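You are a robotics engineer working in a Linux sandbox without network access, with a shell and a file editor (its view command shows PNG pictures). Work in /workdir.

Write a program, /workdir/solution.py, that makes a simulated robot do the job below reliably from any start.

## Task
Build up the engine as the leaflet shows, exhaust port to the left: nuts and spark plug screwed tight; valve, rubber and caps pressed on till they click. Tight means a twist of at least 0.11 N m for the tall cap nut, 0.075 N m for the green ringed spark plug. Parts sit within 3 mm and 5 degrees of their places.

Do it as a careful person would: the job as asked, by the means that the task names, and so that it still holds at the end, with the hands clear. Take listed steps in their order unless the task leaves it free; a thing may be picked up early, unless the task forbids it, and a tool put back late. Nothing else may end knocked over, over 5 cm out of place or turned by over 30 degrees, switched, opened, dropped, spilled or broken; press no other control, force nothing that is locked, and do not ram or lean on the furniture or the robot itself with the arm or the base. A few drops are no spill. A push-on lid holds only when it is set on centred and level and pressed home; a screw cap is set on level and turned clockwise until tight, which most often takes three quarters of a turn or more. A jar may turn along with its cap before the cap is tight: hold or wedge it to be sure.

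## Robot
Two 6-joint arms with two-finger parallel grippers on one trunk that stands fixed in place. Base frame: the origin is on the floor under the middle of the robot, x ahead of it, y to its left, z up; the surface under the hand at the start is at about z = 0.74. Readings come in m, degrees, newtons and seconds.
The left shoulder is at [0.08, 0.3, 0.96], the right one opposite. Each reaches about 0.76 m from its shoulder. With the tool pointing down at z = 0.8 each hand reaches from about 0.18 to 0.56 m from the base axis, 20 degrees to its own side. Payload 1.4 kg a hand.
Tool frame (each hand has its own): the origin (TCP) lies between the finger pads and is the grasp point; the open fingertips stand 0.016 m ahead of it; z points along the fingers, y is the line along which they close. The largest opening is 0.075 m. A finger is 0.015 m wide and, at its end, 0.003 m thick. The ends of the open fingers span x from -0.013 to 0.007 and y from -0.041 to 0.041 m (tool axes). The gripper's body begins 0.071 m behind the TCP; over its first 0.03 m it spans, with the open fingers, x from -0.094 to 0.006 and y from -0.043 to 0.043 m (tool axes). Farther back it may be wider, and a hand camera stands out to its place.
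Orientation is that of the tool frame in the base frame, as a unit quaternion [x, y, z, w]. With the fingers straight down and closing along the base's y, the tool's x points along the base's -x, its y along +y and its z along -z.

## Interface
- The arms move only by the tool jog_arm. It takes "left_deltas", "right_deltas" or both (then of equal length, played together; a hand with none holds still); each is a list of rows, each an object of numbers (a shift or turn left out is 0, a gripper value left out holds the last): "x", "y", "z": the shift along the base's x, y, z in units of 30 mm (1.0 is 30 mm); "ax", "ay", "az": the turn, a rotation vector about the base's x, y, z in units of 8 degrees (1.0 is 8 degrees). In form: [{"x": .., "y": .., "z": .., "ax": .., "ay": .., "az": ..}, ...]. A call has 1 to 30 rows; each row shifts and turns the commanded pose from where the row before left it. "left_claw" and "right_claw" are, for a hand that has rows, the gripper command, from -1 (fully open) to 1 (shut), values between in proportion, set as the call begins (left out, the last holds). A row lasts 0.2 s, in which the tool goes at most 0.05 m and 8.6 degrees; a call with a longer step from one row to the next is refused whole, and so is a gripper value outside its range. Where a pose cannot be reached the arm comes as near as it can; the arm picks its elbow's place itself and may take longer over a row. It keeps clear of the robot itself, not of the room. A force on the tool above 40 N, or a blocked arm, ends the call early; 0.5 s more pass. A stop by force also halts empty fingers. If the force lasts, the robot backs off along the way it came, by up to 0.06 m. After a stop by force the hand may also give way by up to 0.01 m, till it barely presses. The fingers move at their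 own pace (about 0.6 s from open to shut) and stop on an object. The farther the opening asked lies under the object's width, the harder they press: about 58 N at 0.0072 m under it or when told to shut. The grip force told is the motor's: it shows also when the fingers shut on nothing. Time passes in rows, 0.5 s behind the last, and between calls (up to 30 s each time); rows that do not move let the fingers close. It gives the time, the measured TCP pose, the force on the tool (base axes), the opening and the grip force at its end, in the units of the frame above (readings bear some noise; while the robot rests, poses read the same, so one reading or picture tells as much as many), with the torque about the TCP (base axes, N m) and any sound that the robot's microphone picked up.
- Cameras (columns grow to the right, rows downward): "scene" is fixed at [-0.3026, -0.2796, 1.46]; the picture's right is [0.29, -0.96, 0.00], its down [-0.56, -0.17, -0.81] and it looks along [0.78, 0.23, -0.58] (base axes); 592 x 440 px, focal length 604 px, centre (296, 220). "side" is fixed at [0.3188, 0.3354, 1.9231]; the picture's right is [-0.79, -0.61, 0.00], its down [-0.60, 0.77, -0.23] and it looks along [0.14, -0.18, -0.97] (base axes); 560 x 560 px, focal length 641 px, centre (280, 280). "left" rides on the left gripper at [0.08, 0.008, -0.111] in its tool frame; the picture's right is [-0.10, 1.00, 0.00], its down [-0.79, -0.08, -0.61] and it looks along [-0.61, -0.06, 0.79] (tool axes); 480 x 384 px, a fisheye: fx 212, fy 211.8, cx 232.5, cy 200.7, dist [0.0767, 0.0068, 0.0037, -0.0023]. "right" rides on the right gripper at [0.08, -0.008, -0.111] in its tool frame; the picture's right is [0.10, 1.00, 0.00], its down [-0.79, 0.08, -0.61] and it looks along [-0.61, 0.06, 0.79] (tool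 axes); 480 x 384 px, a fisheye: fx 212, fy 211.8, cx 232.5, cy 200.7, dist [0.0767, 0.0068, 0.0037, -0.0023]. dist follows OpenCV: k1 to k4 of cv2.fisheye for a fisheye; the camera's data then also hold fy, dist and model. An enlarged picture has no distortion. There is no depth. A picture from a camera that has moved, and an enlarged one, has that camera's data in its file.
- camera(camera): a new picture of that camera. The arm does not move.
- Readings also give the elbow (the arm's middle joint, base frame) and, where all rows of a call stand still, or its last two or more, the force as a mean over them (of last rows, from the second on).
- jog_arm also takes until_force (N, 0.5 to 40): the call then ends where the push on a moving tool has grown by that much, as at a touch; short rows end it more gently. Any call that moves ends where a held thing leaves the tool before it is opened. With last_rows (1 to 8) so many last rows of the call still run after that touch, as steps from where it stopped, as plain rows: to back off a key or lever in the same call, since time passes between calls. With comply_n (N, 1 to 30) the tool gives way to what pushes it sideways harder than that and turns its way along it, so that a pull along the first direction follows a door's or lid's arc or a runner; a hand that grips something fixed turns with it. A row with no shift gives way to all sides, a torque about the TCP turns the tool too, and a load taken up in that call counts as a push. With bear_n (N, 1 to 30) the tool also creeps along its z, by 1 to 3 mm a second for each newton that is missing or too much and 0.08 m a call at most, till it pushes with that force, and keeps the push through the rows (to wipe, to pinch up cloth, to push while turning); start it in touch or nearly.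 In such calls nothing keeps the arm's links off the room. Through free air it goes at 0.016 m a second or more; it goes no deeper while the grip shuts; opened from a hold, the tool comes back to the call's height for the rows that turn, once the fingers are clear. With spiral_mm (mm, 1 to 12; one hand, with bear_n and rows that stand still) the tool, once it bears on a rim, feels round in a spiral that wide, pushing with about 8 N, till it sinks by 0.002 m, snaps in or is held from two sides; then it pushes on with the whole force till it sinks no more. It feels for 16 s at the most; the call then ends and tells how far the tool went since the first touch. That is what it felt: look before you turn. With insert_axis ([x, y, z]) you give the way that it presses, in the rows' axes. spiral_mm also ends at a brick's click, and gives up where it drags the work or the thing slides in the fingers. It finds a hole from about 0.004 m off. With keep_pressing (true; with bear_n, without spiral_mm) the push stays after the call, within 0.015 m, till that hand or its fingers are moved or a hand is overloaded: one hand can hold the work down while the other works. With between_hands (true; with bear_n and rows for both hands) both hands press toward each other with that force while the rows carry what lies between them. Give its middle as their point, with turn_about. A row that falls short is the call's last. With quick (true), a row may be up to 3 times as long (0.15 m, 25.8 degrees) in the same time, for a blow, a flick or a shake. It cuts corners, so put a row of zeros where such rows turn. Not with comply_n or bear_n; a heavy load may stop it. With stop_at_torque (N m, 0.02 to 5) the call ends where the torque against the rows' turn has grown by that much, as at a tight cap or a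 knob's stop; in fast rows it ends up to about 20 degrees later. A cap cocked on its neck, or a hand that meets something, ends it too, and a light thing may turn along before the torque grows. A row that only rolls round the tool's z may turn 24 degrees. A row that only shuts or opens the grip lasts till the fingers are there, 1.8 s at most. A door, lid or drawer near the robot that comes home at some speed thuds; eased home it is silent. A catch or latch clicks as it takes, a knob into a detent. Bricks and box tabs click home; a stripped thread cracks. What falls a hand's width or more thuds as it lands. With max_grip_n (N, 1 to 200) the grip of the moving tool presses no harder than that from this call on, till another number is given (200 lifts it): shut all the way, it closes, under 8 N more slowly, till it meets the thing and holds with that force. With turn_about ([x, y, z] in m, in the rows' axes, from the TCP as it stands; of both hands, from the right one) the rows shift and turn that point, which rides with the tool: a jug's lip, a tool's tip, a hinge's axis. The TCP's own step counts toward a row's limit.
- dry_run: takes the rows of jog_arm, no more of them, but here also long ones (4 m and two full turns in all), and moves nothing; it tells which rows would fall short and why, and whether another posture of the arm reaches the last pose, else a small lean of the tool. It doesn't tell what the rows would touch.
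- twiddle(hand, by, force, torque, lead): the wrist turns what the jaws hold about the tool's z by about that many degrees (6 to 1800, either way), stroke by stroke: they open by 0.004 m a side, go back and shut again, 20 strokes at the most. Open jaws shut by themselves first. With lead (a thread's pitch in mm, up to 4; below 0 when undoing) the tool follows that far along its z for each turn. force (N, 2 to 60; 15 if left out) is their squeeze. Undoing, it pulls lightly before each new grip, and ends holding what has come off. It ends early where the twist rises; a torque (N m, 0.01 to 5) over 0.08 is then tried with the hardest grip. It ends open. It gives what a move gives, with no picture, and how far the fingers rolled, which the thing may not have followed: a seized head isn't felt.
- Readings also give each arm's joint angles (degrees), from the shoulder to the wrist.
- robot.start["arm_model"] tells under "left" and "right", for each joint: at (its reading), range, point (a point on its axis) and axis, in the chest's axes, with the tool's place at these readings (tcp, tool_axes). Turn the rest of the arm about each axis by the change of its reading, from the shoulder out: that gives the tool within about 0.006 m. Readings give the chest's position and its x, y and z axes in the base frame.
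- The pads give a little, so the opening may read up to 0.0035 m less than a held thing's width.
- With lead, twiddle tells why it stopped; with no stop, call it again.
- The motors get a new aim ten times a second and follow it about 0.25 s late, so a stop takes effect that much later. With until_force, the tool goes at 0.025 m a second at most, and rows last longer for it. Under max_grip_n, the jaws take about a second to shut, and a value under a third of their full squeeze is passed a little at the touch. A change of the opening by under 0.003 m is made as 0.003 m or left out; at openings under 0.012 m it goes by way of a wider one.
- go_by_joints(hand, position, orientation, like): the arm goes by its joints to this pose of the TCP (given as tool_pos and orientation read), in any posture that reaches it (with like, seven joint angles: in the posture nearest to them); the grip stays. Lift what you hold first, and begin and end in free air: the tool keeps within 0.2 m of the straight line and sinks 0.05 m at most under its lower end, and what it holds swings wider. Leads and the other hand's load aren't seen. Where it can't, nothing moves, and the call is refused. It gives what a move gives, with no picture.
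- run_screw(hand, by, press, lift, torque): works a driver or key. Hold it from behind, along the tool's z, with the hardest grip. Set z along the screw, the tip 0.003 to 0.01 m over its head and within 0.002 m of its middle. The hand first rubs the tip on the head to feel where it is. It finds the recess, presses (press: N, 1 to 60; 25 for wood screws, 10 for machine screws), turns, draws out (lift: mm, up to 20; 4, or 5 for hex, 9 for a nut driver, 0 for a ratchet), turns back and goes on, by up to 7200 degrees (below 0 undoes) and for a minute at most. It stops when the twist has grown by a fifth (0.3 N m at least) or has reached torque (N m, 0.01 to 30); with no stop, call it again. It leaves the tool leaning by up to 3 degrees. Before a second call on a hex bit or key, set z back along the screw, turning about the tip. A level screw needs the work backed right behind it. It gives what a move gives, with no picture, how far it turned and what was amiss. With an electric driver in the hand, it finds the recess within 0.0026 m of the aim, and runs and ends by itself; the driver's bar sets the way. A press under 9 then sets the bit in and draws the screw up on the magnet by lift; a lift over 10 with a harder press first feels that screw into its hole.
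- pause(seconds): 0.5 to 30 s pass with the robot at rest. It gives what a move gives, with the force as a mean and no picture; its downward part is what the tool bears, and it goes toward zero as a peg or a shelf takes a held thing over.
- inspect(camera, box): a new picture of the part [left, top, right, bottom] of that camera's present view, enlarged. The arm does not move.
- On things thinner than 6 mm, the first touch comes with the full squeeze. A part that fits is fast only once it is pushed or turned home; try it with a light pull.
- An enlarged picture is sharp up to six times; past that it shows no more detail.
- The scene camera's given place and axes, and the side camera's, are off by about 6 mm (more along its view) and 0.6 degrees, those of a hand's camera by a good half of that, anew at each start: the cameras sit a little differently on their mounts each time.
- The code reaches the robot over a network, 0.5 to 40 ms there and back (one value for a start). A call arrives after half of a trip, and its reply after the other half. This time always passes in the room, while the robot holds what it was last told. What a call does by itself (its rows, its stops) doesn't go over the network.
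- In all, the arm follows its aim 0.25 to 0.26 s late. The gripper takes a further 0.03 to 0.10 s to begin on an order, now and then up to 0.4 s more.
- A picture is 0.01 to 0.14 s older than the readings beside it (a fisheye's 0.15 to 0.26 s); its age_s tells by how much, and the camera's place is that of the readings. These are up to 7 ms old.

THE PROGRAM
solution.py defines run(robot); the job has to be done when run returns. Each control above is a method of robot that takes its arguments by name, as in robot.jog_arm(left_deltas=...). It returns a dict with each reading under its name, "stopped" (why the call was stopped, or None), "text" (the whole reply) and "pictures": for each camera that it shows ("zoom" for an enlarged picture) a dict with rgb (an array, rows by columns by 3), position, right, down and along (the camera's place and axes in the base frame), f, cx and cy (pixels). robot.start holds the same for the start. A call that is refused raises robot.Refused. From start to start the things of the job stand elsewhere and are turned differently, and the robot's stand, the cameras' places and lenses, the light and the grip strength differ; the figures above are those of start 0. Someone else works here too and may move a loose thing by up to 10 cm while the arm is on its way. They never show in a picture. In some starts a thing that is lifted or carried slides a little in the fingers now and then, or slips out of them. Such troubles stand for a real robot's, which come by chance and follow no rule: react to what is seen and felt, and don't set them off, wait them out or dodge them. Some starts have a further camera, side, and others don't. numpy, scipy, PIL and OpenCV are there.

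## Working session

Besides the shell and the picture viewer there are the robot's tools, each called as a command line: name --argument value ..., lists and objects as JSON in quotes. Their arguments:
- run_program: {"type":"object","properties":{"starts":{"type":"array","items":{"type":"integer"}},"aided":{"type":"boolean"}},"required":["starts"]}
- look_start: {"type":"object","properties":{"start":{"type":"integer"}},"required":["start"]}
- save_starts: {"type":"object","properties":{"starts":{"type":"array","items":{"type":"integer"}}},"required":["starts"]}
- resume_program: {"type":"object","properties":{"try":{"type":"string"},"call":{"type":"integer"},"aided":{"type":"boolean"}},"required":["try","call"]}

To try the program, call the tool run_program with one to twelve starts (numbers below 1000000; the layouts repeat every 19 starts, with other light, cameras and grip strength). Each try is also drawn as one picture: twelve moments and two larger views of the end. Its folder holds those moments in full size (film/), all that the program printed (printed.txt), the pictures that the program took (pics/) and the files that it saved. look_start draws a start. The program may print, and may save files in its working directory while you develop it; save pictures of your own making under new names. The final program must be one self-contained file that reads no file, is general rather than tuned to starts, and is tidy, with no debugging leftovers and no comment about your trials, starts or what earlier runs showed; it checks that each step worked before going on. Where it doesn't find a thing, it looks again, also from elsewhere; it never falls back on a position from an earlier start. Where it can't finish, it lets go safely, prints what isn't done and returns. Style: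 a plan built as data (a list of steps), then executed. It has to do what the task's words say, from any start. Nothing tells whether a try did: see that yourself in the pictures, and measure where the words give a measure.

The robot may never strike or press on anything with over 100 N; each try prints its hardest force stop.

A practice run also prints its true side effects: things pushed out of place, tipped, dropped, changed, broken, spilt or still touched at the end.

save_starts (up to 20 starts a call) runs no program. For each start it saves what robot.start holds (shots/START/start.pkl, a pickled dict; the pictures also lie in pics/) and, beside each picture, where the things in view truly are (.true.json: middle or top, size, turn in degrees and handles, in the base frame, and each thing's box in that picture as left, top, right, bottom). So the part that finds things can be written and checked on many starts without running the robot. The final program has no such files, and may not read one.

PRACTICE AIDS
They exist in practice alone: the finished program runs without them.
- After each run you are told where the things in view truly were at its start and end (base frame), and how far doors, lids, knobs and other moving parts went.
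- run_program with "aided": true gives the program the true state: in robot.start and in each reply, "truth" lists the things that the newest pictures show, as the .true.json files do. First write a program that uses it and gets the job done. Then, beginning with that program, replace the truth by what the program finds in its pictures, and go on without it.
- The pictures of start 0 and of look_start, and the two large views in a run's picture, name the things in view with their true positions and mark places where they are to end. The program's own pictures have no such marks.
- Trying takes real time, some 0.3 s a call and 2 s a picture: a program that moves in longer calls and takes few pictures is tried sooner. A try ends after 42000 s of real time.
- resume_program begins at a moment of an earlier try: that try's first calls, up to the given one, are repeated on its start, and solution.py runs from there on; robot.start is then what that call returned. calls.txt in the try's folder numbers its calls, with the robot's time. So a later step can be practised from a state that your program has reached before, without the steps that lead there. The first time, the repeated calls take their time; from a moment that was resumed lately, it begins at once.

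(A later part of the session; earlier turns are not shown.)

```bash
cd /workdir; wc -l src/*.py; sed -n 1,420p src/h_skills.py
```

```text
   287 src/a_geometry.py
   264 src/b_shapes.py
   321 src/c_vision.py
   154 src/d_linkage.py
   561 src/e_arm.py
   187 src/f_start.py
   584 src/g_parts.py
   283 src/gr_finder.py
   194 src/gs_survey.py
   601 src/h_skills.py
    28 src/i_plan.py
   379 src/j_job.py
  3843 total


# ---------------------------------------------------------------- handling parts

TIPS = 0.01 * Z  # where the fingers hold a thing, in the tool's frame


class Hands(Survey):
    """Taking parts up and putting them down."""

    def examine(self, arm, part, slack=0.012, doubt=0.005, twists=(0, -6, 6, -12, 12)):
        """Find a resting part again in a close picture. Gives its match, or None if other things hide it."""
        view, start = arm.picture(part.centre(), part.shape.radius + slack), part.T.copy()
        motions = [about(part.centre(), rot(Z * a * DEG)) for a in twists]
        whole, shown, sure = (len(visible(view, part, covers, 999)[0])
                              for covers in ([], self.covers(arm), self.covers(arm) + [self.room.trunk]))
        if shown < 0.25 * whole + 10:
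            return None
        match = refind(view, part, self.covers(arm), part.spun(motions), slack, np.array([doubt, doubt, 0.0015]),
                       (1.5 * DEG, 1.5 * DEG, 8 * DEG), np.eye(3))[0]
        trace('examine', part.name, match, G6(start, part.T))
        show(view, [part], 'examine')
        if match < 0.6:
            part.T = start
        return match if match >= 0.6 or sure > 0.7 * shown else None

    def fit_load(self, arm, view, slack, most):
        """Fit the load to a picture; it may have slid by a slack, and swung in the fingers by so many degrees."""
        axes, tips = arm.hand.T[:3, :3], apply(arm.hand.T, TIPS)
        motions = [about(tips, rot(axes[:, 1] * a * DEG)) for a in sorted(range(-most, most + 1, 6), key=abs)]
        return refind(view, arm.load, self.covers(arm), arm.load.spun(motions), slack,
                      np.array([0.25, 0.1, 0.25]) * slack, (2 * DEG, 5 * DEG, 3 * DEG), axes, arm.grips)

    def examine_load(self, arm):
        """Find how the part sits in the fingers. Tells whether it was made out."""
        part, axes = arm.load, arm.hand.T[:3, :3]
        arm.check_load()
        start, tips, best = part.T.copy(), apply(arm.hand.T, TIPS), (0.5, part.T.copy())
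        for slack, most, handicap in ((0.006, 12, 0), (0.016, 30, 0.06)):
            view = arm.picture(part.centre(), part.shape.radius + slack + 0.002)
            match, edges = self.fit_load(arm, view, slack, most)
            trace('load', part.name, match, edges, G6(start, part.T), 'opening', arm.opening * 1000)
            show(view, [part], 'load')
            best = max(best, (match * min(edges / 30, 1) - handicap, part.T), key=lambda result: result[0])
            part.T = start
            if match > part.kind.plain:
                break
        part.T = best[1]
        if part.shape.radius > 0.04 and best[0] < part.kind.plain:
            return hunt(view, part, self.covers(arm), tips, axes, arm.grips, best[0], part.kind.plain + 0.08) > 0.6
        return best[0] > 0.5

    def check_ends(self, arm):
        """Make sure that the load does not fit its picture better end for end."""
        part, start, matches = arm.load, arm.load.T.copy(), []
        view = arm.picture(part.centre(), part.shape.radius + 0.008)
        for T in (start, start @ part.kind.twins[0]):
            part.T = T.copy()
            match, edges = self.fit_load(arm, view, 0.006, 12)
            matches.append(match * min(edges / 30, 1))
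        trace('ends', np.array(matches))
        if matches[1] > max(matches[0] + 0.1, 0.82):
            raise Trouble(f"the {part.name} is the wrong way round in the fingers")
        part.T = start

    def get_level(self, arm, point):
        """Learn from a wide picture of the big things round a point how high the hand is."""
        view = arm.picture(point, 0.16)
        bodies = [body for body in self.things(BLOCK, BOARD, RACK) if norm(body.centre() - point) < 0.2]
        free = [arm.hand.doubt(0.002, 0.005)]
        free += [body.doubt((0.003, 0.003, 1e-5), (1e-5, 1e-5, 0.02)) for body in bodies]
        fit([(view, body) for body in bodies + [self.engine]], free, self.covers(arm), reach=6 * MM)
        trace('level', G6(arm.hand.prior, arm.hand.T))
        arm.learn()

    def get_round(self, arm, T):
        """Lower the open fingers round a part to a pose. If one of them lands on it, they go up and aim anew."""
        way = exit_way(T)
        for most in (8 * MM, 12 * MM):
            arm.glide(shifted(T, MM * way), step=0.005)
            short = gap(T, arm.hand.T)[:3] @ way
            if short < most:
                return
            trace('landed', G6(T, arm.hand.T))
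            arm.glide(shifted(T, (short + 6 * MM) * way), step=0.005)
            arm.settle(shifted(T, (short + 5 * MM) * way))
        arm.lift(HOVER * way)
        raise Trouble("a finger has landed on it")

    def grasp(self, move, part, force):
        """Shut the fingers on a part, with a look at it from several heights on the way down."""
        arm, start, way = move.arm, part.T, exit_way(part.T @ move.grasp)

        def tool(height):
            return shifted(part.spun_to(start) @ move.grasp, height * way)

        arm.other.park()
        arm.jaws(move.opening)
        heights = [0.08, HOVER, 0.014]
        path, room = arm.postures(np.array([tool(height) for height in np.linspace(0.08, HOVER, 4)]))
        if room.min() < 2 * DEG or arm.free(path) < 7 * MM:
            del heights[0]
        arm.travel(arm.postures(tool(heights[0]))[0], rest=3)
        self.get_level(arm, part.centre())
        seen = False
        for height in heights:
            if height < heights[0]:
                arm.glide(tool(height), step=0.007, rest=3, free=True)
            match = self.examine(arm, part, *((0.004, 0.001) if seen else (0.012, 0.002)))
            if match is not None and match < 0.6 and seen:
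                match = self.examine(arm, part, 0.012, 0.002)
            if match is not None and match < (0.42 if seen else 0.6) and height <= HOVER:
                raise Trouble(f"the {part.name} is not where it was")
            seen |= match is not None and match >= 0.6
        self.get_round(arm, tool(0))
        thin = part.shape.high[2] < 3 * MM
        arm.settle(tool(-0.5 * MM * thin), tries=9)
        if thin and gap(tool(0), arm.hand.T)[2] > 0.4 * MM:
            arm.sink(arm.hand.T[:3, 3], gap(tool(0), arm.hand.T)[2] + 0.6 * MM)
        arm.jaws(0, force, rows=7)
        trace('grip', arm.opening * 1000, 'of', move.width * 1000, arm.reply[arm.side + '_grasp_force'], G6(tool(0), arm.hand.T))
        if not 0.55 * move.width < arm.opening < move.width + (9 if move.drag else 4) * MM:
            arm.jaws(move.opening, rows=4)
            arm.lift(HOVER * way)
            raise Trouble(f"the fingers have missed the {part.name}")
        return (inv(arm.hand.T) @ tool(0))[1, 3] * Y

    def take(self, move, part):
        """Pick a part up. Tells whether it was made out in the fingers."""
        arm, way = move.arm, exit_way(part.T @ move.grasp)
        centring = self.grasp(move, part, part.kind.grip)
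        part.T, part.parent = shifted(move.skew @ inv(arm.hand.T) @ part.T, -centring), arm.hand
        arm.load, arm.gripped = part, arm.opening
        arm.lift(HOVER * way, rest=3)
        arm.retreat()
        return self.examine_load(arm)

    def drag(self, move, part):
        """Slide a part over the bench to where it can be picked up."""
        arm = move.arm
        self.grasp(move, part, 20)
        self.examine(arm, part, 0.02, twists=range(-36, 37, 6))
        motions = way_nearer(arm, part)
        poses, pull = motions @ arm.hand.T, unit(apply(motions[-1], part.centre()) - part.centre())
        path = arm.divided([arm.q, *arm.postures(poses)[0]], 0.008, 3 * DEG)[1:]
        trace('drag', pull, G6(part.T, motions[-1] @ part.T), len(path))
        lead = arm.leaning(0.7 * part.kind.weight * pull, poses[0, :3, 3])
        arm.follow(path, push=np.outer(np.linspace(1, 0.5, len(path)), lead))
        trace('dragged', arm.opening * 1000, G6(poses[-1], arm.hand.T))
        if arm.opening > 0.5 * move.width:
            part.T = motions[-1] @ part.T
        arm.play([arm.q] * 2)
        arm.jaws(move.opening, rows=4)
        arm.lift(HOVER * exit_way(arm.hand.T), step=0.006)
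        arm.retreat()

    def rake(self, part, arm, T, shift, force):
        """Set the fingertips on a part, in a pose of the hand, and draw it along by a shift while they push down."""
        centre = part.centre()
        trace('rake', arm.side, shift * 1000, angle(T[:3, 2], -Z) / DEG)
        arm.other.park()
        arm.jaws(0, 20, rows=3)
        arm.travel(arm.postures(shifted(T, HOVER * Z))[0], rest=3)
        self.get_level(arm, centre)
        if (self.examine(arm, part, doubt=0.002) or 1) < 0.42:
            raise Trouble(f"the {part.name} is not where it was")
        T = shifted(T, part.centre() - centre + 4 * MM * Z)
        arm.glide(T, step=0.007, free=True)
        if part.kind is not HEAD:
            arm.settle(T)
        trace('rake at', G6(T, arm.hand.T))
        arm.sink(T[:3, 3], gap(T, arm.hand.T)[2] + 6 * MM)
        trace('rake down', G6(T, arm.hand.T))
        shares = np.r_[np.linspace(0, 1, max(round(norm(shift) / 0.008), 10)), 1, 1, 1]
        path = arm.postures(np.array([shifted(arm.hand.T, shift * share) for share in shares]))[0]
        lead = arm.leaning(0.7 * part.kind.weight * unit(shift) - force * Z, T[:3, 3])
        arm.follow(path, rest=1, push=np.outer(np.r_[np.ones(len(path) - 1), 0.3], lead))
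        trace('raked', G6(shifted(T, shift), arm.hand.T))
        arm.play([arm.q])
        arm.lift(HOVER * Z)
        arm.retreat()
        part.T = shifted(part.T, 0.7 * shift)

    def release(self, arm, rise=HOVER, least=3 * MM):
        """Let the load go and rise from it. The fingers open by the least margin, or wider if there is room."""
        part, arm.load = arm.load, None
        part.hand_over(None)
        arm.play([arm.q] * 2)
        shift = rise * exit_way(arm.hand.T)
        path = arm.postures(np.array([arm.hand.T, shifted(arm.hand.T, shift / 2)]))[0]
        free = [wide for wide in MARGINS if arm.clearance(path, arm.opening + 2 * wide, [part], table=False) > 3 * MM]
        arm.jaws(min(arm.opening + 2 * max([least] + free) + 1.5 * MM, MOST_OPEN), rows=4)
        arm.lift(shift, step=0.006, rest=3)

    def put_down(self, arm, planned=None):
        """Set the load on the bench: as planned, if the hold allows it."""
        part = arm.load
        for _ in range(3):
            spin = None if planned is None else Station(arm, part, planned, taking=False).best()
            T, hold = way_down(arm) if spin is None else planned @ spin, part.T
            arm.travel(arm.postures(shifted(T, 0.025 * Z) @ inv(hold))[0], rest=3)
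            self.examine_load(arm)
            T = T @ inv(part.spun_to(hold)) @ part.T
            if norm(between(hold, part.spun_to(hold)) * SPAN) < 4 * MM:
                break
        self.get_level(arm, T[:3, 3])
        arm.glide(shifted(T, 4 * MM * Z) @ inv(part.T), step=0.007, rest=0)
        arm.glide(shifted(T, -4 * MM * Z) @ inv(part.T), step=0.002)
        trace('put down', spin is not None, G6(T, part.world()))
        self.release(arm, least=5 * MM)
        part.T = pose((*part.T[:2, 3], T[2, 3]), T[:3, :3])
        part.T = part.rested(self.room)

    def recover(self, keep=None):
        """Bring both hands into the open, and empty but for a part that may be kept."""
        for arm in self.arms:
            if arm.load is not None:
                arm.play([arm.q] * 3)
            elif norm(gap(arm.modelled(), arm.hand.T)[:3]) > 8 * MM:
                arm.forget()
            if arm.has_lost():
                arm.load.hand_over(None)
                arm.load = None
            if arm.load is None and arm.reply[arm.side + "_grasp_force"] > 4:
                arm.jaws(min(arm.opening + 0.008, MOST_OPEN), rows=4)
            arm.retreat()
        for arm in self.arms:
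            if arm.load not in (None, keep):
                arm.other.park()
                self.put_down(arm)


# ---------------------------------------------------------------- fitting parts

class Fitter(Hands):
    """Work at the engine."""

    def __init__(self, robot):
        super().__init__(robot)
        self.tips, self.watched, self.strokes = None, False, []

    def marks(self, point):
        """The things on the engine by which a camera finds its place near a point."""
        self.tips = self.tips or Body("tips", stud_tips_shape(), np.eye(4), self.engine)
        return [self.engine, self.tips] + [body for body in self.room.bodies if getattr(body, "fitted", False)
                                           and norm(body.centre() - point) < 0.07 + 1.5 * body.shape.radius]

    def wide_view(self, arm, point):
        """A picture of a point and of much of the engine."""
        view = arm.picture((point + self.place(30, 0, 70)) / 2, 0.11)
        view.covers += self.covers(arm)
        return view

    def lock_on(self, view, marks):
        """Fit a hand's pose to the marks in its picture, from further first guesses if need be. Gives the match."""
        arm, pairs, results = view.arm, [(view, body) for body in marks], []
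        told = arm.hand.T

        def first_guesses():
            yield told
            yield arm.modelled()
            for body in sorted(marks, key=lambda body: -len(visible(view, body, [], 999)[0]))[:2]:
                arm.hand.T = arm.modelled()
                shrink = max(2, round(0.0007 / view.pixel_size(body.centre())))
                for _, _, glance in guesses(view, body, [], [np.eye(4)], 20, shrink):
                    yield inv(glance) @ arm.modelled()

        for guess in first_guesses():
            arm.hand.T = guess
            arm.hand.doubt(0.003, 0.01)
            fit(pairs, [arm.hand], reach=6 * MM)
            match = overall(fit(pairs, [arm.hand], reach=1.5 * MM))
            results.append((match - 0.03 * bool(results) - 4 * norm(gap(told, arm.hand.T)[:3]), match, arm.hand.T))
            if match > 0.78:
                break
        _, match, arm.hand.T = max(results, key=lambda result: result[0])
        trace('lock', arm.side, np.array([r[1] for r in results]), G6(told, arm.hand.T))
        if match < 0.5:
            arm.hand.T = told
        return match

    def orient(self, arm, point):
        """Learn from a wide picture of the engine where the hand is. Gives the match."""
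        match = self.lock_on(self.wide_view(arm, point), self.marks(point))
        arm.learn()
        return match

    def watch(self, arm, mouth, path):
        """Bring the other arm's camera to where it sees a mouth from the side. Tells whether it got there."""
        part, point = arm.load, mouth[:3, 3]
        hand = Frame(shifted(mouth, 3 * MM * Z) @ inv(part.T))
        bodies = [Body(body.name, body.shape, body.T, hand) for body in arm.cover()]
        bodies += [body for body in self.room.bodies if body is not part]
        ahead = unit(point - apply(hand.T, arm.mount[:3, 3]))
        held = Body(part.name, part.shape, part.T, hand)

        def want(eyes):
            return 6 * (unit(point - eyes) @ ahead) ** 2

        def sees(share, eye):
            points = apply(held.world(), part.shape.outline(apply(inv(held.world()), eye))[0])
            points = points[thinned(len(points), 200)]
            points = points[unhidden(eye, points, [held], held)]
            rim = point + level(polygon(4 * MM, 6), 1.5 * MM)
            return unhidden(eye, points, bodies).mean() > share and unhidden(eye, rim, bodies).mean() > 0.8

        for share in (0.55, 0.3):
            if arm.other.face(point, (0.19, 0.3), (10, 42), want, functools.partial(sees, share), path):
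                arm.other.play([arm.other.q])
                return True
        return False

    def close_ups(self, arm, point, radius):
        """Pictures of a point from the hand that holds the load, and from the one that watches."""
        views = [one.picture(point, radius) for one in [arm, arm.other][:1 + self.watched]]
        for view in views:
            view.covers += self.covers(view.arm)
        return views

    def triangulate(self, arm):
        """Find with both cameras how the load sits, from many first guesses of its tilt and its distance."""
        part, start, axes, results = arm.load, arm.load.world(), arm.hand.T[:3, :3], []
        own, other = self.close_ups(arm, part.centre(), part.shape.radius + 0.012)
        sight = unit(part.centre() - own.eye())
        tilts = range(-32, 33, 8) if part.shape.radius < 0.025 else (0,)
        motions = [shifted(about(part.centre(), rot(axes[:, 1] * tilt * DEG)), far * MM * sight)
                   for tilt in tilts for far in np.arange(-9, 10, 1.5)]
        for motion in [np.eye(4)] + [motion for _, motion, _ in guesses(other, part, [], motions, 2, 2, keep=5)]:
            part.place(motion @ start)
            part.doubt((0.002, 0.0006, 0.002), (2 * DEG, 5 * DEG, 3 * DEG), axes)
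            fit([(own, part), (other, part)], [part], reach=1.5 * MM)
            matches = fit([(own, part), (other, part)], [part], reach=MM)
            match = np.mean([share if edges > 20 else 0.5 for share, edges in matches]) * arm.grips()
            results.append((match - 0.015 * bool(results), part.world()))
        match, T = max(results, key=lambda result: result[0])
        part.place(T if match > 0.6 else start)
        trace('triangulate', np.array([m for m, _ in results]), G6(start, part.world()))
        for view in (own, other): show(view, [part], 'triangulate')

    def make_out(self, arm, point):
        """Find the hands' poses and that of the load from scratch."""
        self.orient(arm, point)
        self.watched = self.watched and self.orient(arm.other, point) > 0.55
        self.examine_load(arm)
        if self.watched:
            self.triangulate(arm)

    def line_up(self, arm, point):
        """Find how the load stands to the engine, from a wide picture and close ones. Gives the load's match."""
        part, marks = arm.load, self.marks(point)
        arm.check_load()
        wide = self.wide_view(arm, point)
        views = self.close_ups(arm, (point + part.centre()) / 2, max(0.04, part.shape.radius + 0.005))
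        self.lock_on(wide, marks)
        loose = 1.0 if len(visible(views[0], part, [], 99)[0]) > 30 else 0.15
        free = [arm.hand.doubt(0.002, 0.007), arm.other.hand.doubt(0.0005, 0.001),
                part.doubt(loose * np.array([2, 0.6, 2]) * MM, loose * np.array([1, 3, 2]) * DEG, arm.hand.T[:3, :3])]
        free += [body.doubt((0.3 * MM, 0.3 * MM, 1e-5), (1e-4, 1e-4, 0.3 * DEG)) for body in marks[2:]]
        scene = [(view, body) for view in views + [wide] for body in marks]
        fit(scene, free, reach=1.5 * MM)
        fit([(view, part) for view in views], [part], reach=3 * MM)
        results = fit([(view, part) for view in views] + scene, free, reach=MM)
        trace('line up', np.array(results[:len(views)]).T.ravel(), 'marks', np.array([overall(results[len(views) + k * len(marks):][:len(marks)]) for k in range(len(views) + 1)]), G6(arm.hand.prior, arm.hand.T)[:3], G6(arm.other.hand.prior, arm.other.hand.T)[:3], 'part', G6(part.prior, part.T))
        for view in views: show(view, [part] + marks, 'line up', view.covers)
        arm.learn()
        arm.other.hand.T = arm.other.hand.prior
        for body in marks[2:]:
            body.T = blend(body.prior, body.T, 0.3 * (overall(results[len(views):]) > 0.75))
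        if not arm.grips():
            part.T = part.prior
            return 0.0
        return min([match for match, edges in results[:len(views)] if edges > 20], default=0.0)

    def follow_load(self, arm, point):
        """Keep track of how the load stands to the engine. Tells whether it was made out."""
        if self.line_up(arm, point) > 0.6:
            return True
        self.make_out(arm, point)
        return self.line_up(arm, point) > 0.45

    def align(self, arm, mouth, play, rounds=12):
        """Bring the load in line with a pose some millimetres under it. Gives its height over that pose."""
        part, blind = arm.load, 0
        lever = float(np.clip(part.shape.radius, 0.018, 0.04))
        for count in range(rounds + 1):
            blind += not self.follow_load(arm, mouth()[:3, 3])
            if blind > 2:
                raise Trouble(f"the {part.name} cannot be made out over its seat")
            way, error = arm.sinking(part.world()[:3, 3]), gap(part.world(), part.over(mouth()))
            height = -error[2]
            shoulder = arm.linkage.jacobian(arm.q, part.world()[:3, 3])[:, 1]
            error -= shoulder * error[2] / shoulder[2]
            trace('off', error[:2] * 1000, 'height', height * 1000, error[3:] / DEG)
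            if not 2.5 * MM < height < 10 * MM:
                error[:3] += way * (height - 6 * MM) / -way[2]
            error[3:5] *= max(0, 1 - 1.7 * DEG / max(norm(error[3:5]), 1e-9))
            weights = np.diag([1, 1, 1, lever, lever, lever if part.kind.order else 0])
            weights[:3, :3] -= 0.7 * np.outer(way, way)
            if count == rounds or norm(weights @ error) < play * (1 + count / 16):
                return height
            if norm(weights @ error) > 5 * MM:
                self.bring_to(arm, mouth(), 7 * MM)
            else:
                arm.nudge_by(error, part.world()[:3, 3], weights)

    def bring_to(self, arm, T, height, **options):
        arm.glide(shifted(arm.load.over(T), height * Z) @ inv(arm.load.T), step=0.005, **options)

    def depth_in(self, arm, mouth):
        """How deep the load is in an opening; below zero if it is not in line with it, or not to be made out."""
        if not self.follow_load(arm, mouth()[:3, 3]):
            return -1.0
        error = gap(arm.load.over(mouth()), arm.load.world())
        way = arm.sinking(arm.load.world()[:3, 3])
        trace('lowered', error * np.repeat([1000, 1 / DEG], 3))
        astray = min(norm(error[:2]), norm(error[:2] - way[:2] * error[2] / way[2]))
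        return max(-error[2], 0) if astray < (4 if arm.load.kind.weight else 2.5) * MM else -astray

    def insert(self, arm, mouth, step, guided):
        """Bring the load over a pose at which it enters an opening, and lower it into that.
```

```bash
cd /workdir; sed -n 250,584p src/g_parts.py
```

```text
    """The ways in which one arm can hold a part at one pose, and what each costs.

    With skews, the fingers may close askew, so that the part has to turn to them. If the arm has the part
    already, that hold is the only one."""

    def __init__(self, arm, part, T, rise=HOVER, taking=True, extra=None, skews=STRAIGHT, dragging=False):
        self.arm, self.part, self.kind, self.T, self.rise, self.taking = arm, part, part.kind, T, rise, taking
        kind = part.kind
        self.holds, self.widths, self.leeway = kind.holds, kind.widths, 0.0
        costs = np.where(kind.drags == dragging, kind.costs + part.shunned, np.inf)
        if arm.load is part:
            self.holds, self.widths, costs, self.leeway = inv(part.T)[None], [arm.opening + MM], np.zeros(1), 1.0 * MM
        self.spins, self.skews = np.repeat(kind.spins, len(skews), 0), np.tile(skews, (len(kind.spins), 1, 1))
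        self.askew = np.linalg.norm(rotvec(self.skews[:, :3, :3]), axis=1)
        self.costs, self.openings = np.full((2, len(self.holds), len(self.spins)), [[[np.inf]], [[0.0]]])
        for chunk in np.array_split(np.arange(len(self.holds)), self.costs.size // 10000 + 1):
            poses = self.tool(chunk[:, None], np.arange(len(self.spins)))
            low = (poses[..., 2, :3] @ kind.extremes[:, :3].T - kind.extremes[:, 3]).min(-1)
            low += poses[..., 2, 3] - TABLE + self.leeway
            able = (low > 0) & (np.abs(poses[..., 2, 1]) < 0.66) & (costs[chunk, None] < np.inf)
            poses, (holds, spins) = poses[able], np.nonzero(able)
            q, room = arm.linkage.readings(poses)
            room = np.minimum(room, arm.linkage.readings(shifted(poses, rise * exit_way(poses)))[1])
            cost = strain(q, room) + np.exp(-low[able] / (1.5 * MM)) + 6 * poses[:, 2, 1] ** 2
            self.costs[chunk[holds], spins] = cost + (0 if extra is None else extra(arm, poses))
        self.costs += costs[:, None] / 2 + self.askew / (12 * DEG)

    def tool(self, hold, spin):
        """The hand's pose in a hold, with the part at one of its spins."""
        return self.T @ self.spins[spin] @ self.holds[hold] @ self.skews[spin]

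    def screen(self):
        """Rule out at once the holds in which the hand is plainly inside something."""
        for hold, width in enumerate(self.widths):
            able = np.flatnonzero(np.isfinite(self.costs[hold]))
            balls = hand_balls(width + 2 * MARGINS[-1])
            balls = carried(self.tool(hold, able), np.vstack([balls[:-len(PALM_BALLS):5], balls[-len(PALM_BALLS):]]))
            self.costs[hold, able[self.arm.room.touching(balls, [self.part])]] = np.inf
        return self

    def check(self, hold, spin):
        """Add what the things round about cost."""
        T, best, askew = self.tool(hold, spin), np.inf, self.askew[spin] > 0
        rise = self.rise * exit_way(T)
        path = self.arm.linkage.readings(np.array([shifted(T, k * rise) for k in (0, 0.3, 1)]))[0]
        shut = min(self.arm.room.clearance(carried(T, hand_balls(self.widths[hold])), [self.part], table=False),
                   self.arm.apart(path, self.arm.other.home) - 0.005)
        for margin in (11 * MM,) * int(askew) + MARGINS if self.taking else MARGINS[-1:]:
            opening = min(self.widths[hold] + 2 * margin, MOST_OPEN)
            balls, skip = carried(T, hand_balls(opening)), [] if askew else [self.part]
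            least = min(shut, self.arm.clearance(path, opening, skip, table=False)) + self.leeway
            if least > 0 and (balls[:, 2] - balls[:, 3]).min() + self.leeway > TABLE:
                cost = 2 * math.exp(-least / (2.5 * MM)) + self.taking * max(MARGINS[0] - margin, 0) * 120
                if cost < best:
                    best, self.openings[hold, spin] = cost, opening
            if least > 6 * MM or least < -9 * MM:
                break
        if best < np.inf:
            arrival = self.arm.clearance(path[-1:], self.openings[hold, spin], [self.part], table=False)
            best += (1.5 if self.taking else 3) * self.hidden(T, rise) + 3 * math.exp(-arrival / (6 * MM))
            best += 6 * math.exp(-self.arm.off_trunk(path, self.openings[hold, spin]) / (8 * MM))
        self.costs[hold, spin] += best
        self.openings[hold, spin] = max(self.openings[hold, spin], MM)

    def hidden(self, T, rise):
        """The share of the part that other things hide from the hand's camera, shortly before the hand is at a pose."""
        room, eye = self.arm.room, apply(T, self.arm.mount[:3, 3])
        ring = apply(self.T, self.kind.shape.middle) + level(polygon(0.5 * self.kind.shape.radius, 5), 0)
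        covers = [body for body in room.bodies if body is not self.part] + [room.trunk]
        gate = max(norm(rise) - 0.022, 0) * unit(rise)
        sights = [(eye + rise, ring), (eye + 0.4 * rise, ring)] if self.taking else [(eye + gate, ring + gate)]
        return np.mean([~unhidden(*sight, covers) for sight in sights])

    def confirm(self, hold):
        """Check the best spin for a hold against the things round about. Tells whether it already was."""
        spin = int(self.costs[hold].argmin())
        known = self.openings[hold, spin] > 0
        if not known:
            self.check(hold, spin)
        return known

    def cheapest(self):
        """The best of the holds; None if there is none."""
        while self.costs.min() < np.inf:
            hold = int(self.costs.min(1).argmin())
            if self.confirm(hold):
                return hold
        return None

    def best(self):
        """How the part that the arm has is best spun here; None if it cannot be brought here."""
        return None if self.cheapest() is None else self.kind.spins[self.costs.argmin()]


def awkwardness(arms, part, T):
    """What the best hold on a part would cost, if it lay at a pose."""
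    stations = [Station(arm, part, T).screen() for arm in arms]
    return min([station.costs.min() for station in stations if station.cheapest() is not None], default=np.inf)


def fingertips(point, rolls=(0,)):
    """Poses of the hand in which the lowest edge of the fingertips is at a point."""
    R = stance(*every(range(0, 360, 15), range(0, 60, 6), rolls) * DEG)
    edge = (16 * Z - [FINGER_EDGE, 2.5, 0] * np.clip(4 * R[:, 2], -1, 1)) * MM
    return poses_of(point - (R @ edge[..., None])[..., 0], R)


def steepness(poses):
    return 2 * (1 + poses[:, 2, 2])


def best_touch(arms, poses, costs, opening, skip, rise=HOVER, shift=np.zeros(3)):
    """The arm and the pose, out of these, that are the best for touching something and then going on by a shift."""
    options = []
    for arm in arms:
        ways = [rise * Z, 0.5 * rise * Z, 0, shift / 2, shift]
        q, room = arm.linkage.readings(np.array([shifted(poses, way) for way in ways]))
        cost = costs + strain(q[2], room.min(0))
        options += [(cost[k], arm, poses[k], q[:, k]) for k in np.flatnonzero(cost < np.inf)]
    best = np.inf, None, None
    for cost, arm, T, path in sorted(options, key=lambda option: option[0]):
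        if cost > best[0]:
            break
        least = arm.clearance(path, opening, skip)
        if least > 0.3 * MM and cost + 2 * math.exp(-least / (2.5 * MM)) < best[0]:
            best = cost + 2 * math.exp(-least / (2.5 * MM)), arm, T
    return best[1:]


class Move:
    """One arm's way to take a part at one station, and to put it down at another if that is given."""

    def __init__(self, source, target, hold):
        spin = int(source.costs[hold].argmin())
        self.arm, self.hold = source.arm, hold
        self.width, self.opening = source.widths[hold], source.openings[hold, spin]
        self.grasp, self.skew = inv(source.T) @ source.tool(hold, spin), source.skews[spin]
        self.drag, self.final, self.goal = source.kind.drags[hold], target and not target.taking, None
        if target:
            self.goal = target.tool(hold, int(target.costs[hold].argmin())) @ inv(self.grasp @ inv(self.skew))


def on_bench(room, points):
    local = apply(inv(room.engine.T), points)[..., :2]
    inside = (local > np.add(BENCH[0], 0.025)) & (local < np.subtract(BENCH[1], 0.025))
    return (points[..., 0] > 0.21) & inside.all(-1)


def free_spots(room, arms, part):
    """Places where a part may be put down: some for each arm, and some for both. Gaskets go on their rack."""
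    racks = [body for body in room.bodies if part.kind.lift and getattr(body, "kind", None) is RACK]
    others = [body for body in room.bodies if body is not part and body not in racks]
    spots = [apply(rack.T, (x, 0, part.kind.lift)) for rack in racks for x in np.linspace(-0.075, 0.075, 7)]
    spots = [(spot, min(body.shape.gap(apply(inv(body.world()), spot[None]), np.zeros(1)) for body in others) - 0.05)
             for spot in spots]
    if any(free > 0 for _, free in spots):
        return [(spot, free) for spot, free in spots if free > 0]
    grid = np.array(list(itertools.product(*(np.arange(a + 0.04, b - 0.04, 0.012) for a, b in zip(*BENCH)))))
    points = apply(room.engine.T, level(grid, 0))
    free = np.min([points @ wall[:3] + wall[3] for wall in room.walls] + [grid[:, 1] - BENCH[0][1] - 0.01], axis=0)
    for body in room.bodies:
        if body is not part:
            hull = ConvexHull(apply(body.world(), body.shape.corners)[:, :2]).equations
            free = np.minimum(free, (points[:, :2] @ hull[:, :2].T + hull[:, 2]).max(1))
    free -= part.shape.radius * 0.8
    reaches = [np.linalg.norm((points - arm.linkage.foot)[:, :2], axis=1) for arm in arms]
    unfit, spots = (free < 0.006) | (points[:, 0] < 0.2 + part.shape.radius), []
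    for reach in [np.max(reaches, 0), *reaches] * 5:
        worth = np.where(unfit | (reach > 0.66), -np.inf, np.minimum(free, 0.04) / 0.04 - ((reach - 0.42) / 0.17) ** 2)
        if worth.max() > -np.inf:
            spots.append((points[worth.argmax()], free[worth.argmax()]))
            unfit |= np.linalg.norm(points - spots[-1][0], axis=1) < 0.045
    return spots


def stopovers(room, arms, part):
    """Poses in which a part may be left between two holds, each with its cost. One that stands on its head
    may be let go so far tipped over that it falls on its side."""
    rests = part.kind.rests + [tipped(part.shape, 108)] * int(part.T[2, 2] < -0.9)
    for spot, free in free_spots(room, arms, part):
        for rest in rests:
            for T in part.kind.turned(rest, 30 * DEG):
                yield shifted(T, spot), REGRASP_COST + 2 * math.exp(-free / 0.015)


def way_down(arm):
    """The pose in which an arm best sets its load on the bench, however it holds it."""
    part, balls, options = arm.load, hand_balls(arm.opening + 2 * MARGINS[-1]), []
    for spot, free in free_spots(arm.room, [arm], part)[:6]:
        yaw, pitch, roll = every(range(-90, 91, 30), range(-30, 91, 8), range(-180, 180, 15)) * DEG
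        T = poses_of(np.zeros(3), stance(heading(spot - arm.linkage.foot) + yaw, pitch, roll))
        load = T @ part.T
        lowest = (load[:, 2, :3] @ part.shape.corners.T).min(1) + load[:, 2, 3]
        fall = np.maximum(lowest - (T[:, 2, :3] @ balls[:, :3].T - balls[:, 3]).min(1), 0)
        T[:, :3, 3] = spot - (load @ np.r_[part.shape.middle, 1])[:, :3] * [1, 1, 0] + np.outer(fall - lowest, Z)
        tilt = np.arccos(np.minimum(load[:, 2, :3] @ part.kind.ups.T, 1).max(1))
        cost = strain(*arm.linkage.readings(T)) + tilt / (8 * DEG) + fall / (3 * MM) + 2 * math.exp(-free / 0.015)
        options += [(cost[k], T[k]) for k in np.argsort(cost)[:60] if cost[k] < np.inf]
    for _, T in sorted(options, key=lambda option: option[0]):
        path, room = arm.linkage.readings(np.array([T, shifted(T, HOVER * Z)]))
        if room.min() > 2 * DEG and arm.clearance(path, arm.opening + 0.012, [part], table=False) > 2 * MM:
            return T @ part.T
    raise Trouble(f"there is no room to put the {part.name} down")


def cheapest_way(stations, tolls, goals, most):
    """The cheapest chain of moves from the first station of an arm to its goal, and its cost."""
    costs = np.array([[station.costs.min(1) for station in row] for row in stations])
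    while True:
        rested, layers, ends = np.r_[0, np.full(len(tolls) - 1, np.inf)], [], []
        for _ in range(most):
            taken = rested[:, None] + costs
            put = (taken.min(1)[:, None] + costs).transpose(1, 0, 2).reshape(len(tolls), -1)
            ends.append(taken.min(1) + [goal.costs.min(1) for goal in goals])
            layers.append((taken.argmin(1), put.argmin(1)))
            rested = put.min(1) + tolls
        if np.min(ends) == np.inf:
            return [], np.inf
        last, side, hold = np.unravel_index(np.argmin(ends), np.shape(ends))
        target, chain, sure = goals[side], [], True
        for layer in range(last, -1, -1):
            node = layers[layer][0][side, hold]
            chain.insert(0, (stations[side][node], target, hold))
            sure &= stations[side][node].confirm(hold) & target.confirm(hold)
            costs[side, node, hold] = stations[side][node].costs[hold].min()
            if target in stations[side]:
                costs[side, stations[side].index(target), hold] = target.costs[hold].min()
            if layer:
                side, hold = divmod(layers[layer - 1][1][node], costs.shape[2])
                target = stations[side][node]
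        if sure:
            return [Move(*link) for link in chain], float(np.min(ends))


def plan_moves(arms, part, goals):
    """The moves that bring a part to a goal: at once if that is easy, else by putting it down on the way."""
    stations = [[Station(arm, part, part.T).screen()] for arm in arms]
    moves, cost = cheapest_way(stations, [np.inf], goals, 1)
    if cost > REGRASP_COST + 1.5:
        stops = [(T, toll) for T, toll in stopovers(arms[0].room, arms, part) if norm(gap(T, part.T) * SPAN) > 0.015]
        tolls = [np.inf] + [toll for _, toll in stops]
        for arm, row in zip(arms, stations):
            row += [Station(arm, part, T) for T, _ in stops]
        moves, cost = cheapest_way(stations, tolls, goals, 4)
        if cost > 2 * REGRASP_COST + 3 and not part.shape.bore:
            for arm, row in zip(arms, stations):
                row[0] = Station(arm, part, part.T, skews=ASKEW).screen()
            moves, cost = cheapest_way(stations, tolls, goals, 4)
    return moves, cost


def remoteness(arms, T):
    """How far a pose is beyond the easy reach of the arms."""
    return max(min(norm((T[:3, 3] - arm.linkage.foot)[:2]) for arm in arms) - 0.64, 0)


def plan_drag(arm, part):
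    """The move by which an arm takes hold of a part to slide it, or None."""
    station = Station(arm, part, part.T, skews=skews_by(range(-42, 43, 7), range(-49, 50, 7)), dragging=True).screen()
    hold = station.cheapest()
    return None if hold is None else Move(station, None, hold)


def hooks(part):
    """Poses in which the shut fingers lie across an outer fin of the head, their tips behind it, and their costs."""
    R = stance(*every(np.arange(-30, 31, 10) + [[0], [180]], range(42, 70, 3), range(-60, 61, 15)) * DEG)
    past, side = np.minimum(17 / np.abs(R[:, 0, 2]), -15 / R[:, 2, 2]), np.clip(4 * R[:, 2, 1], -1, 1)
    edge = np.c_[np.full(len(R), FINGER_EDGE), -side * (2.8 + 0.175 * past), 16 - past]
    crest = np.sign(R[:, :1, 2]) * -41.5 * X + 32 * Z
    slope = -R[:, 2, 2] - 0.175 * np.abs(R[:, 2, 1])
    return part.T @ poses_of((crest - (R @ edge[..., None])[..., 0]) * MM, R), 1 / slope + 2 * R[:, 1, 2] ** 2


def plan_rake(arms, part, tried):
    """The arm and the pose that rest the fingertips on a part, and the shift that takes it into the open; or None.

    The head is too heavy for that, and is drawn by a fin. Poses and shifts like those that have been tried are
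    the less likely to help."""
    room, skin, options = arms[0].room, carried(part.T, part.shape.skin), []
    poses = fingertips(np.r_[part.centre()[:2], skin[:, 2].max()], range(-90, 91, 30))
    costs = steepness(poses) + abs(poses[:, 2, 1]) + sum(likeness(poses, T) for _, T, _ in tried)
    lengths, ways = (0.015, 0.025, 0.035, 0.05), level(polygon(1.0, 24), 0)
    if part.kind is HEAD:
        poses, costs = hooks(part)
        lengths, ways = np.arange(0.025, 0.16, 0.01), ways[np.abs(ways @ part.T[:3, 0]) > 0.85]
    if best_touch(arms, poses, costs, 0.0, [part])[0] is None:
        return None
    least = min(room.clearance(skin + [0, 0, MM, 0], [part], table=False), MM) - MM
    for length, way in itertools.product(lengths, ways):
        passed = skin + np.outer(np.linspace(0.2, 1, 5), np.r_[length * way, 0])[:, None] + [0, 0, MM, 0]
        T = room.dropped(part.shape, shifted(part.T, length * way))
        if room.clearance(passed, [part], table=False) > least and on_bench(room, T[:3, 3]):
            free = room.clearance(passed[-1], [part], table=False)
            cost = min(awkwardness(arms, part, T), 9) + 3 * math.exp(-free / 0.01) + 60 * remoteness(arms, T)
            cost += sum(math.exp(-(angle(way, shift) / 0.3) ** 2) for _, _, shift in tried)
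            options.append((cost + 20 * length, length * way))
    for _, shift in sorted(options, key=lambda option: option[0]):
        backward = np.where((poses[:, :3, 2] @ shift < 0) | (part.kind is not HEAD), 0, np.inf)
        arm, T = best_touch(arms, poses, costs + backward, 0.0, [part], shift=shift)
        if arm is not None:
            return arm, T, shift
    return None


def way_nearer(arm, part):
    """The motions that slide a part, which the hand has hold of, to an easy reach with its y towards the shoulder."""
    centre, shares, options = part.centre(), np.linspace(0, 1, 7)[1:], []
    rim = np.c_[level(np.vstack([polygon(0.05, 12), [0, 0]]), -0.002), np.full(13, 0.013)]
    for length, way in itertools.product(np.arange(0.03, 0.26, 0.02), level(polygon(1.0, 36), 0)):
        out = centre + length * way - arm.linkage.foot
        balls = rim + np.c_[centre + length * np.outer(np.linspace(0.2, 1, 9), way), np.zeros(9)][:, None]
        free = arm.room.clearance(balls, [part], table=False) if norm(out[:2]) < 0.72 else -1
        for twist in np.arange(-90, 91, 10) * DEG if free > 0 else ():
            askew = wrap(heading(part.T[:3, 1]) + twist - heading(out), math.pi)
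            cost = ((norm(out[:2]) - 0.52) / 0.07) ** 2 + (askew / 0.5) ** 2 + twist ** 2 + 4 * length
            options.append((cost + 3 * math.exp(-free / 0.012), length * way, twist))
    for _, shift, twist in sorted(options, key=lambda option: option[0]):
        motions = np.array([shifted(about(centre, rot(Z * twist * share)), shift * share) for share in shares])
        path, room = arm.postures(motions @ arm.hand.T)
        if room[0] > 0 and room[1:].min() > 4 * DEG and arm.clearance(path[1:], 0.02, [part], table=False) > 2 * MM:
            return motions
    raise Trouble(f"there is no room to slide the {part.name}")


def plan_aside(arms, part):
    """The move that takes a part to a free spot, else one that just takes it up; or None."""
    stations = [[Station(arm, part, part.T).screen()] for arm in arms]
    ways = [(toll, *cheapest_way(stations, [np.inf], [Station(arm, part, T) for arm in arms], 1))
            for T, toll in stopovers(arms[0].room, arms, part) if norm(T[:3, 3] - part.T[:3, 3]) > 0.06]
    moves = min(ways, key=lambda way: way[0] + way[2], default=(0, [], 0))[1]
    if moves:
        return moves[0]
    able = [row[0] for row in stations if row[0].cheapest() is not None]
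    station = min(able, key=lambda one: one.costs.min(), default=None)
    return station and Move(station, None, station.cheapest())
```

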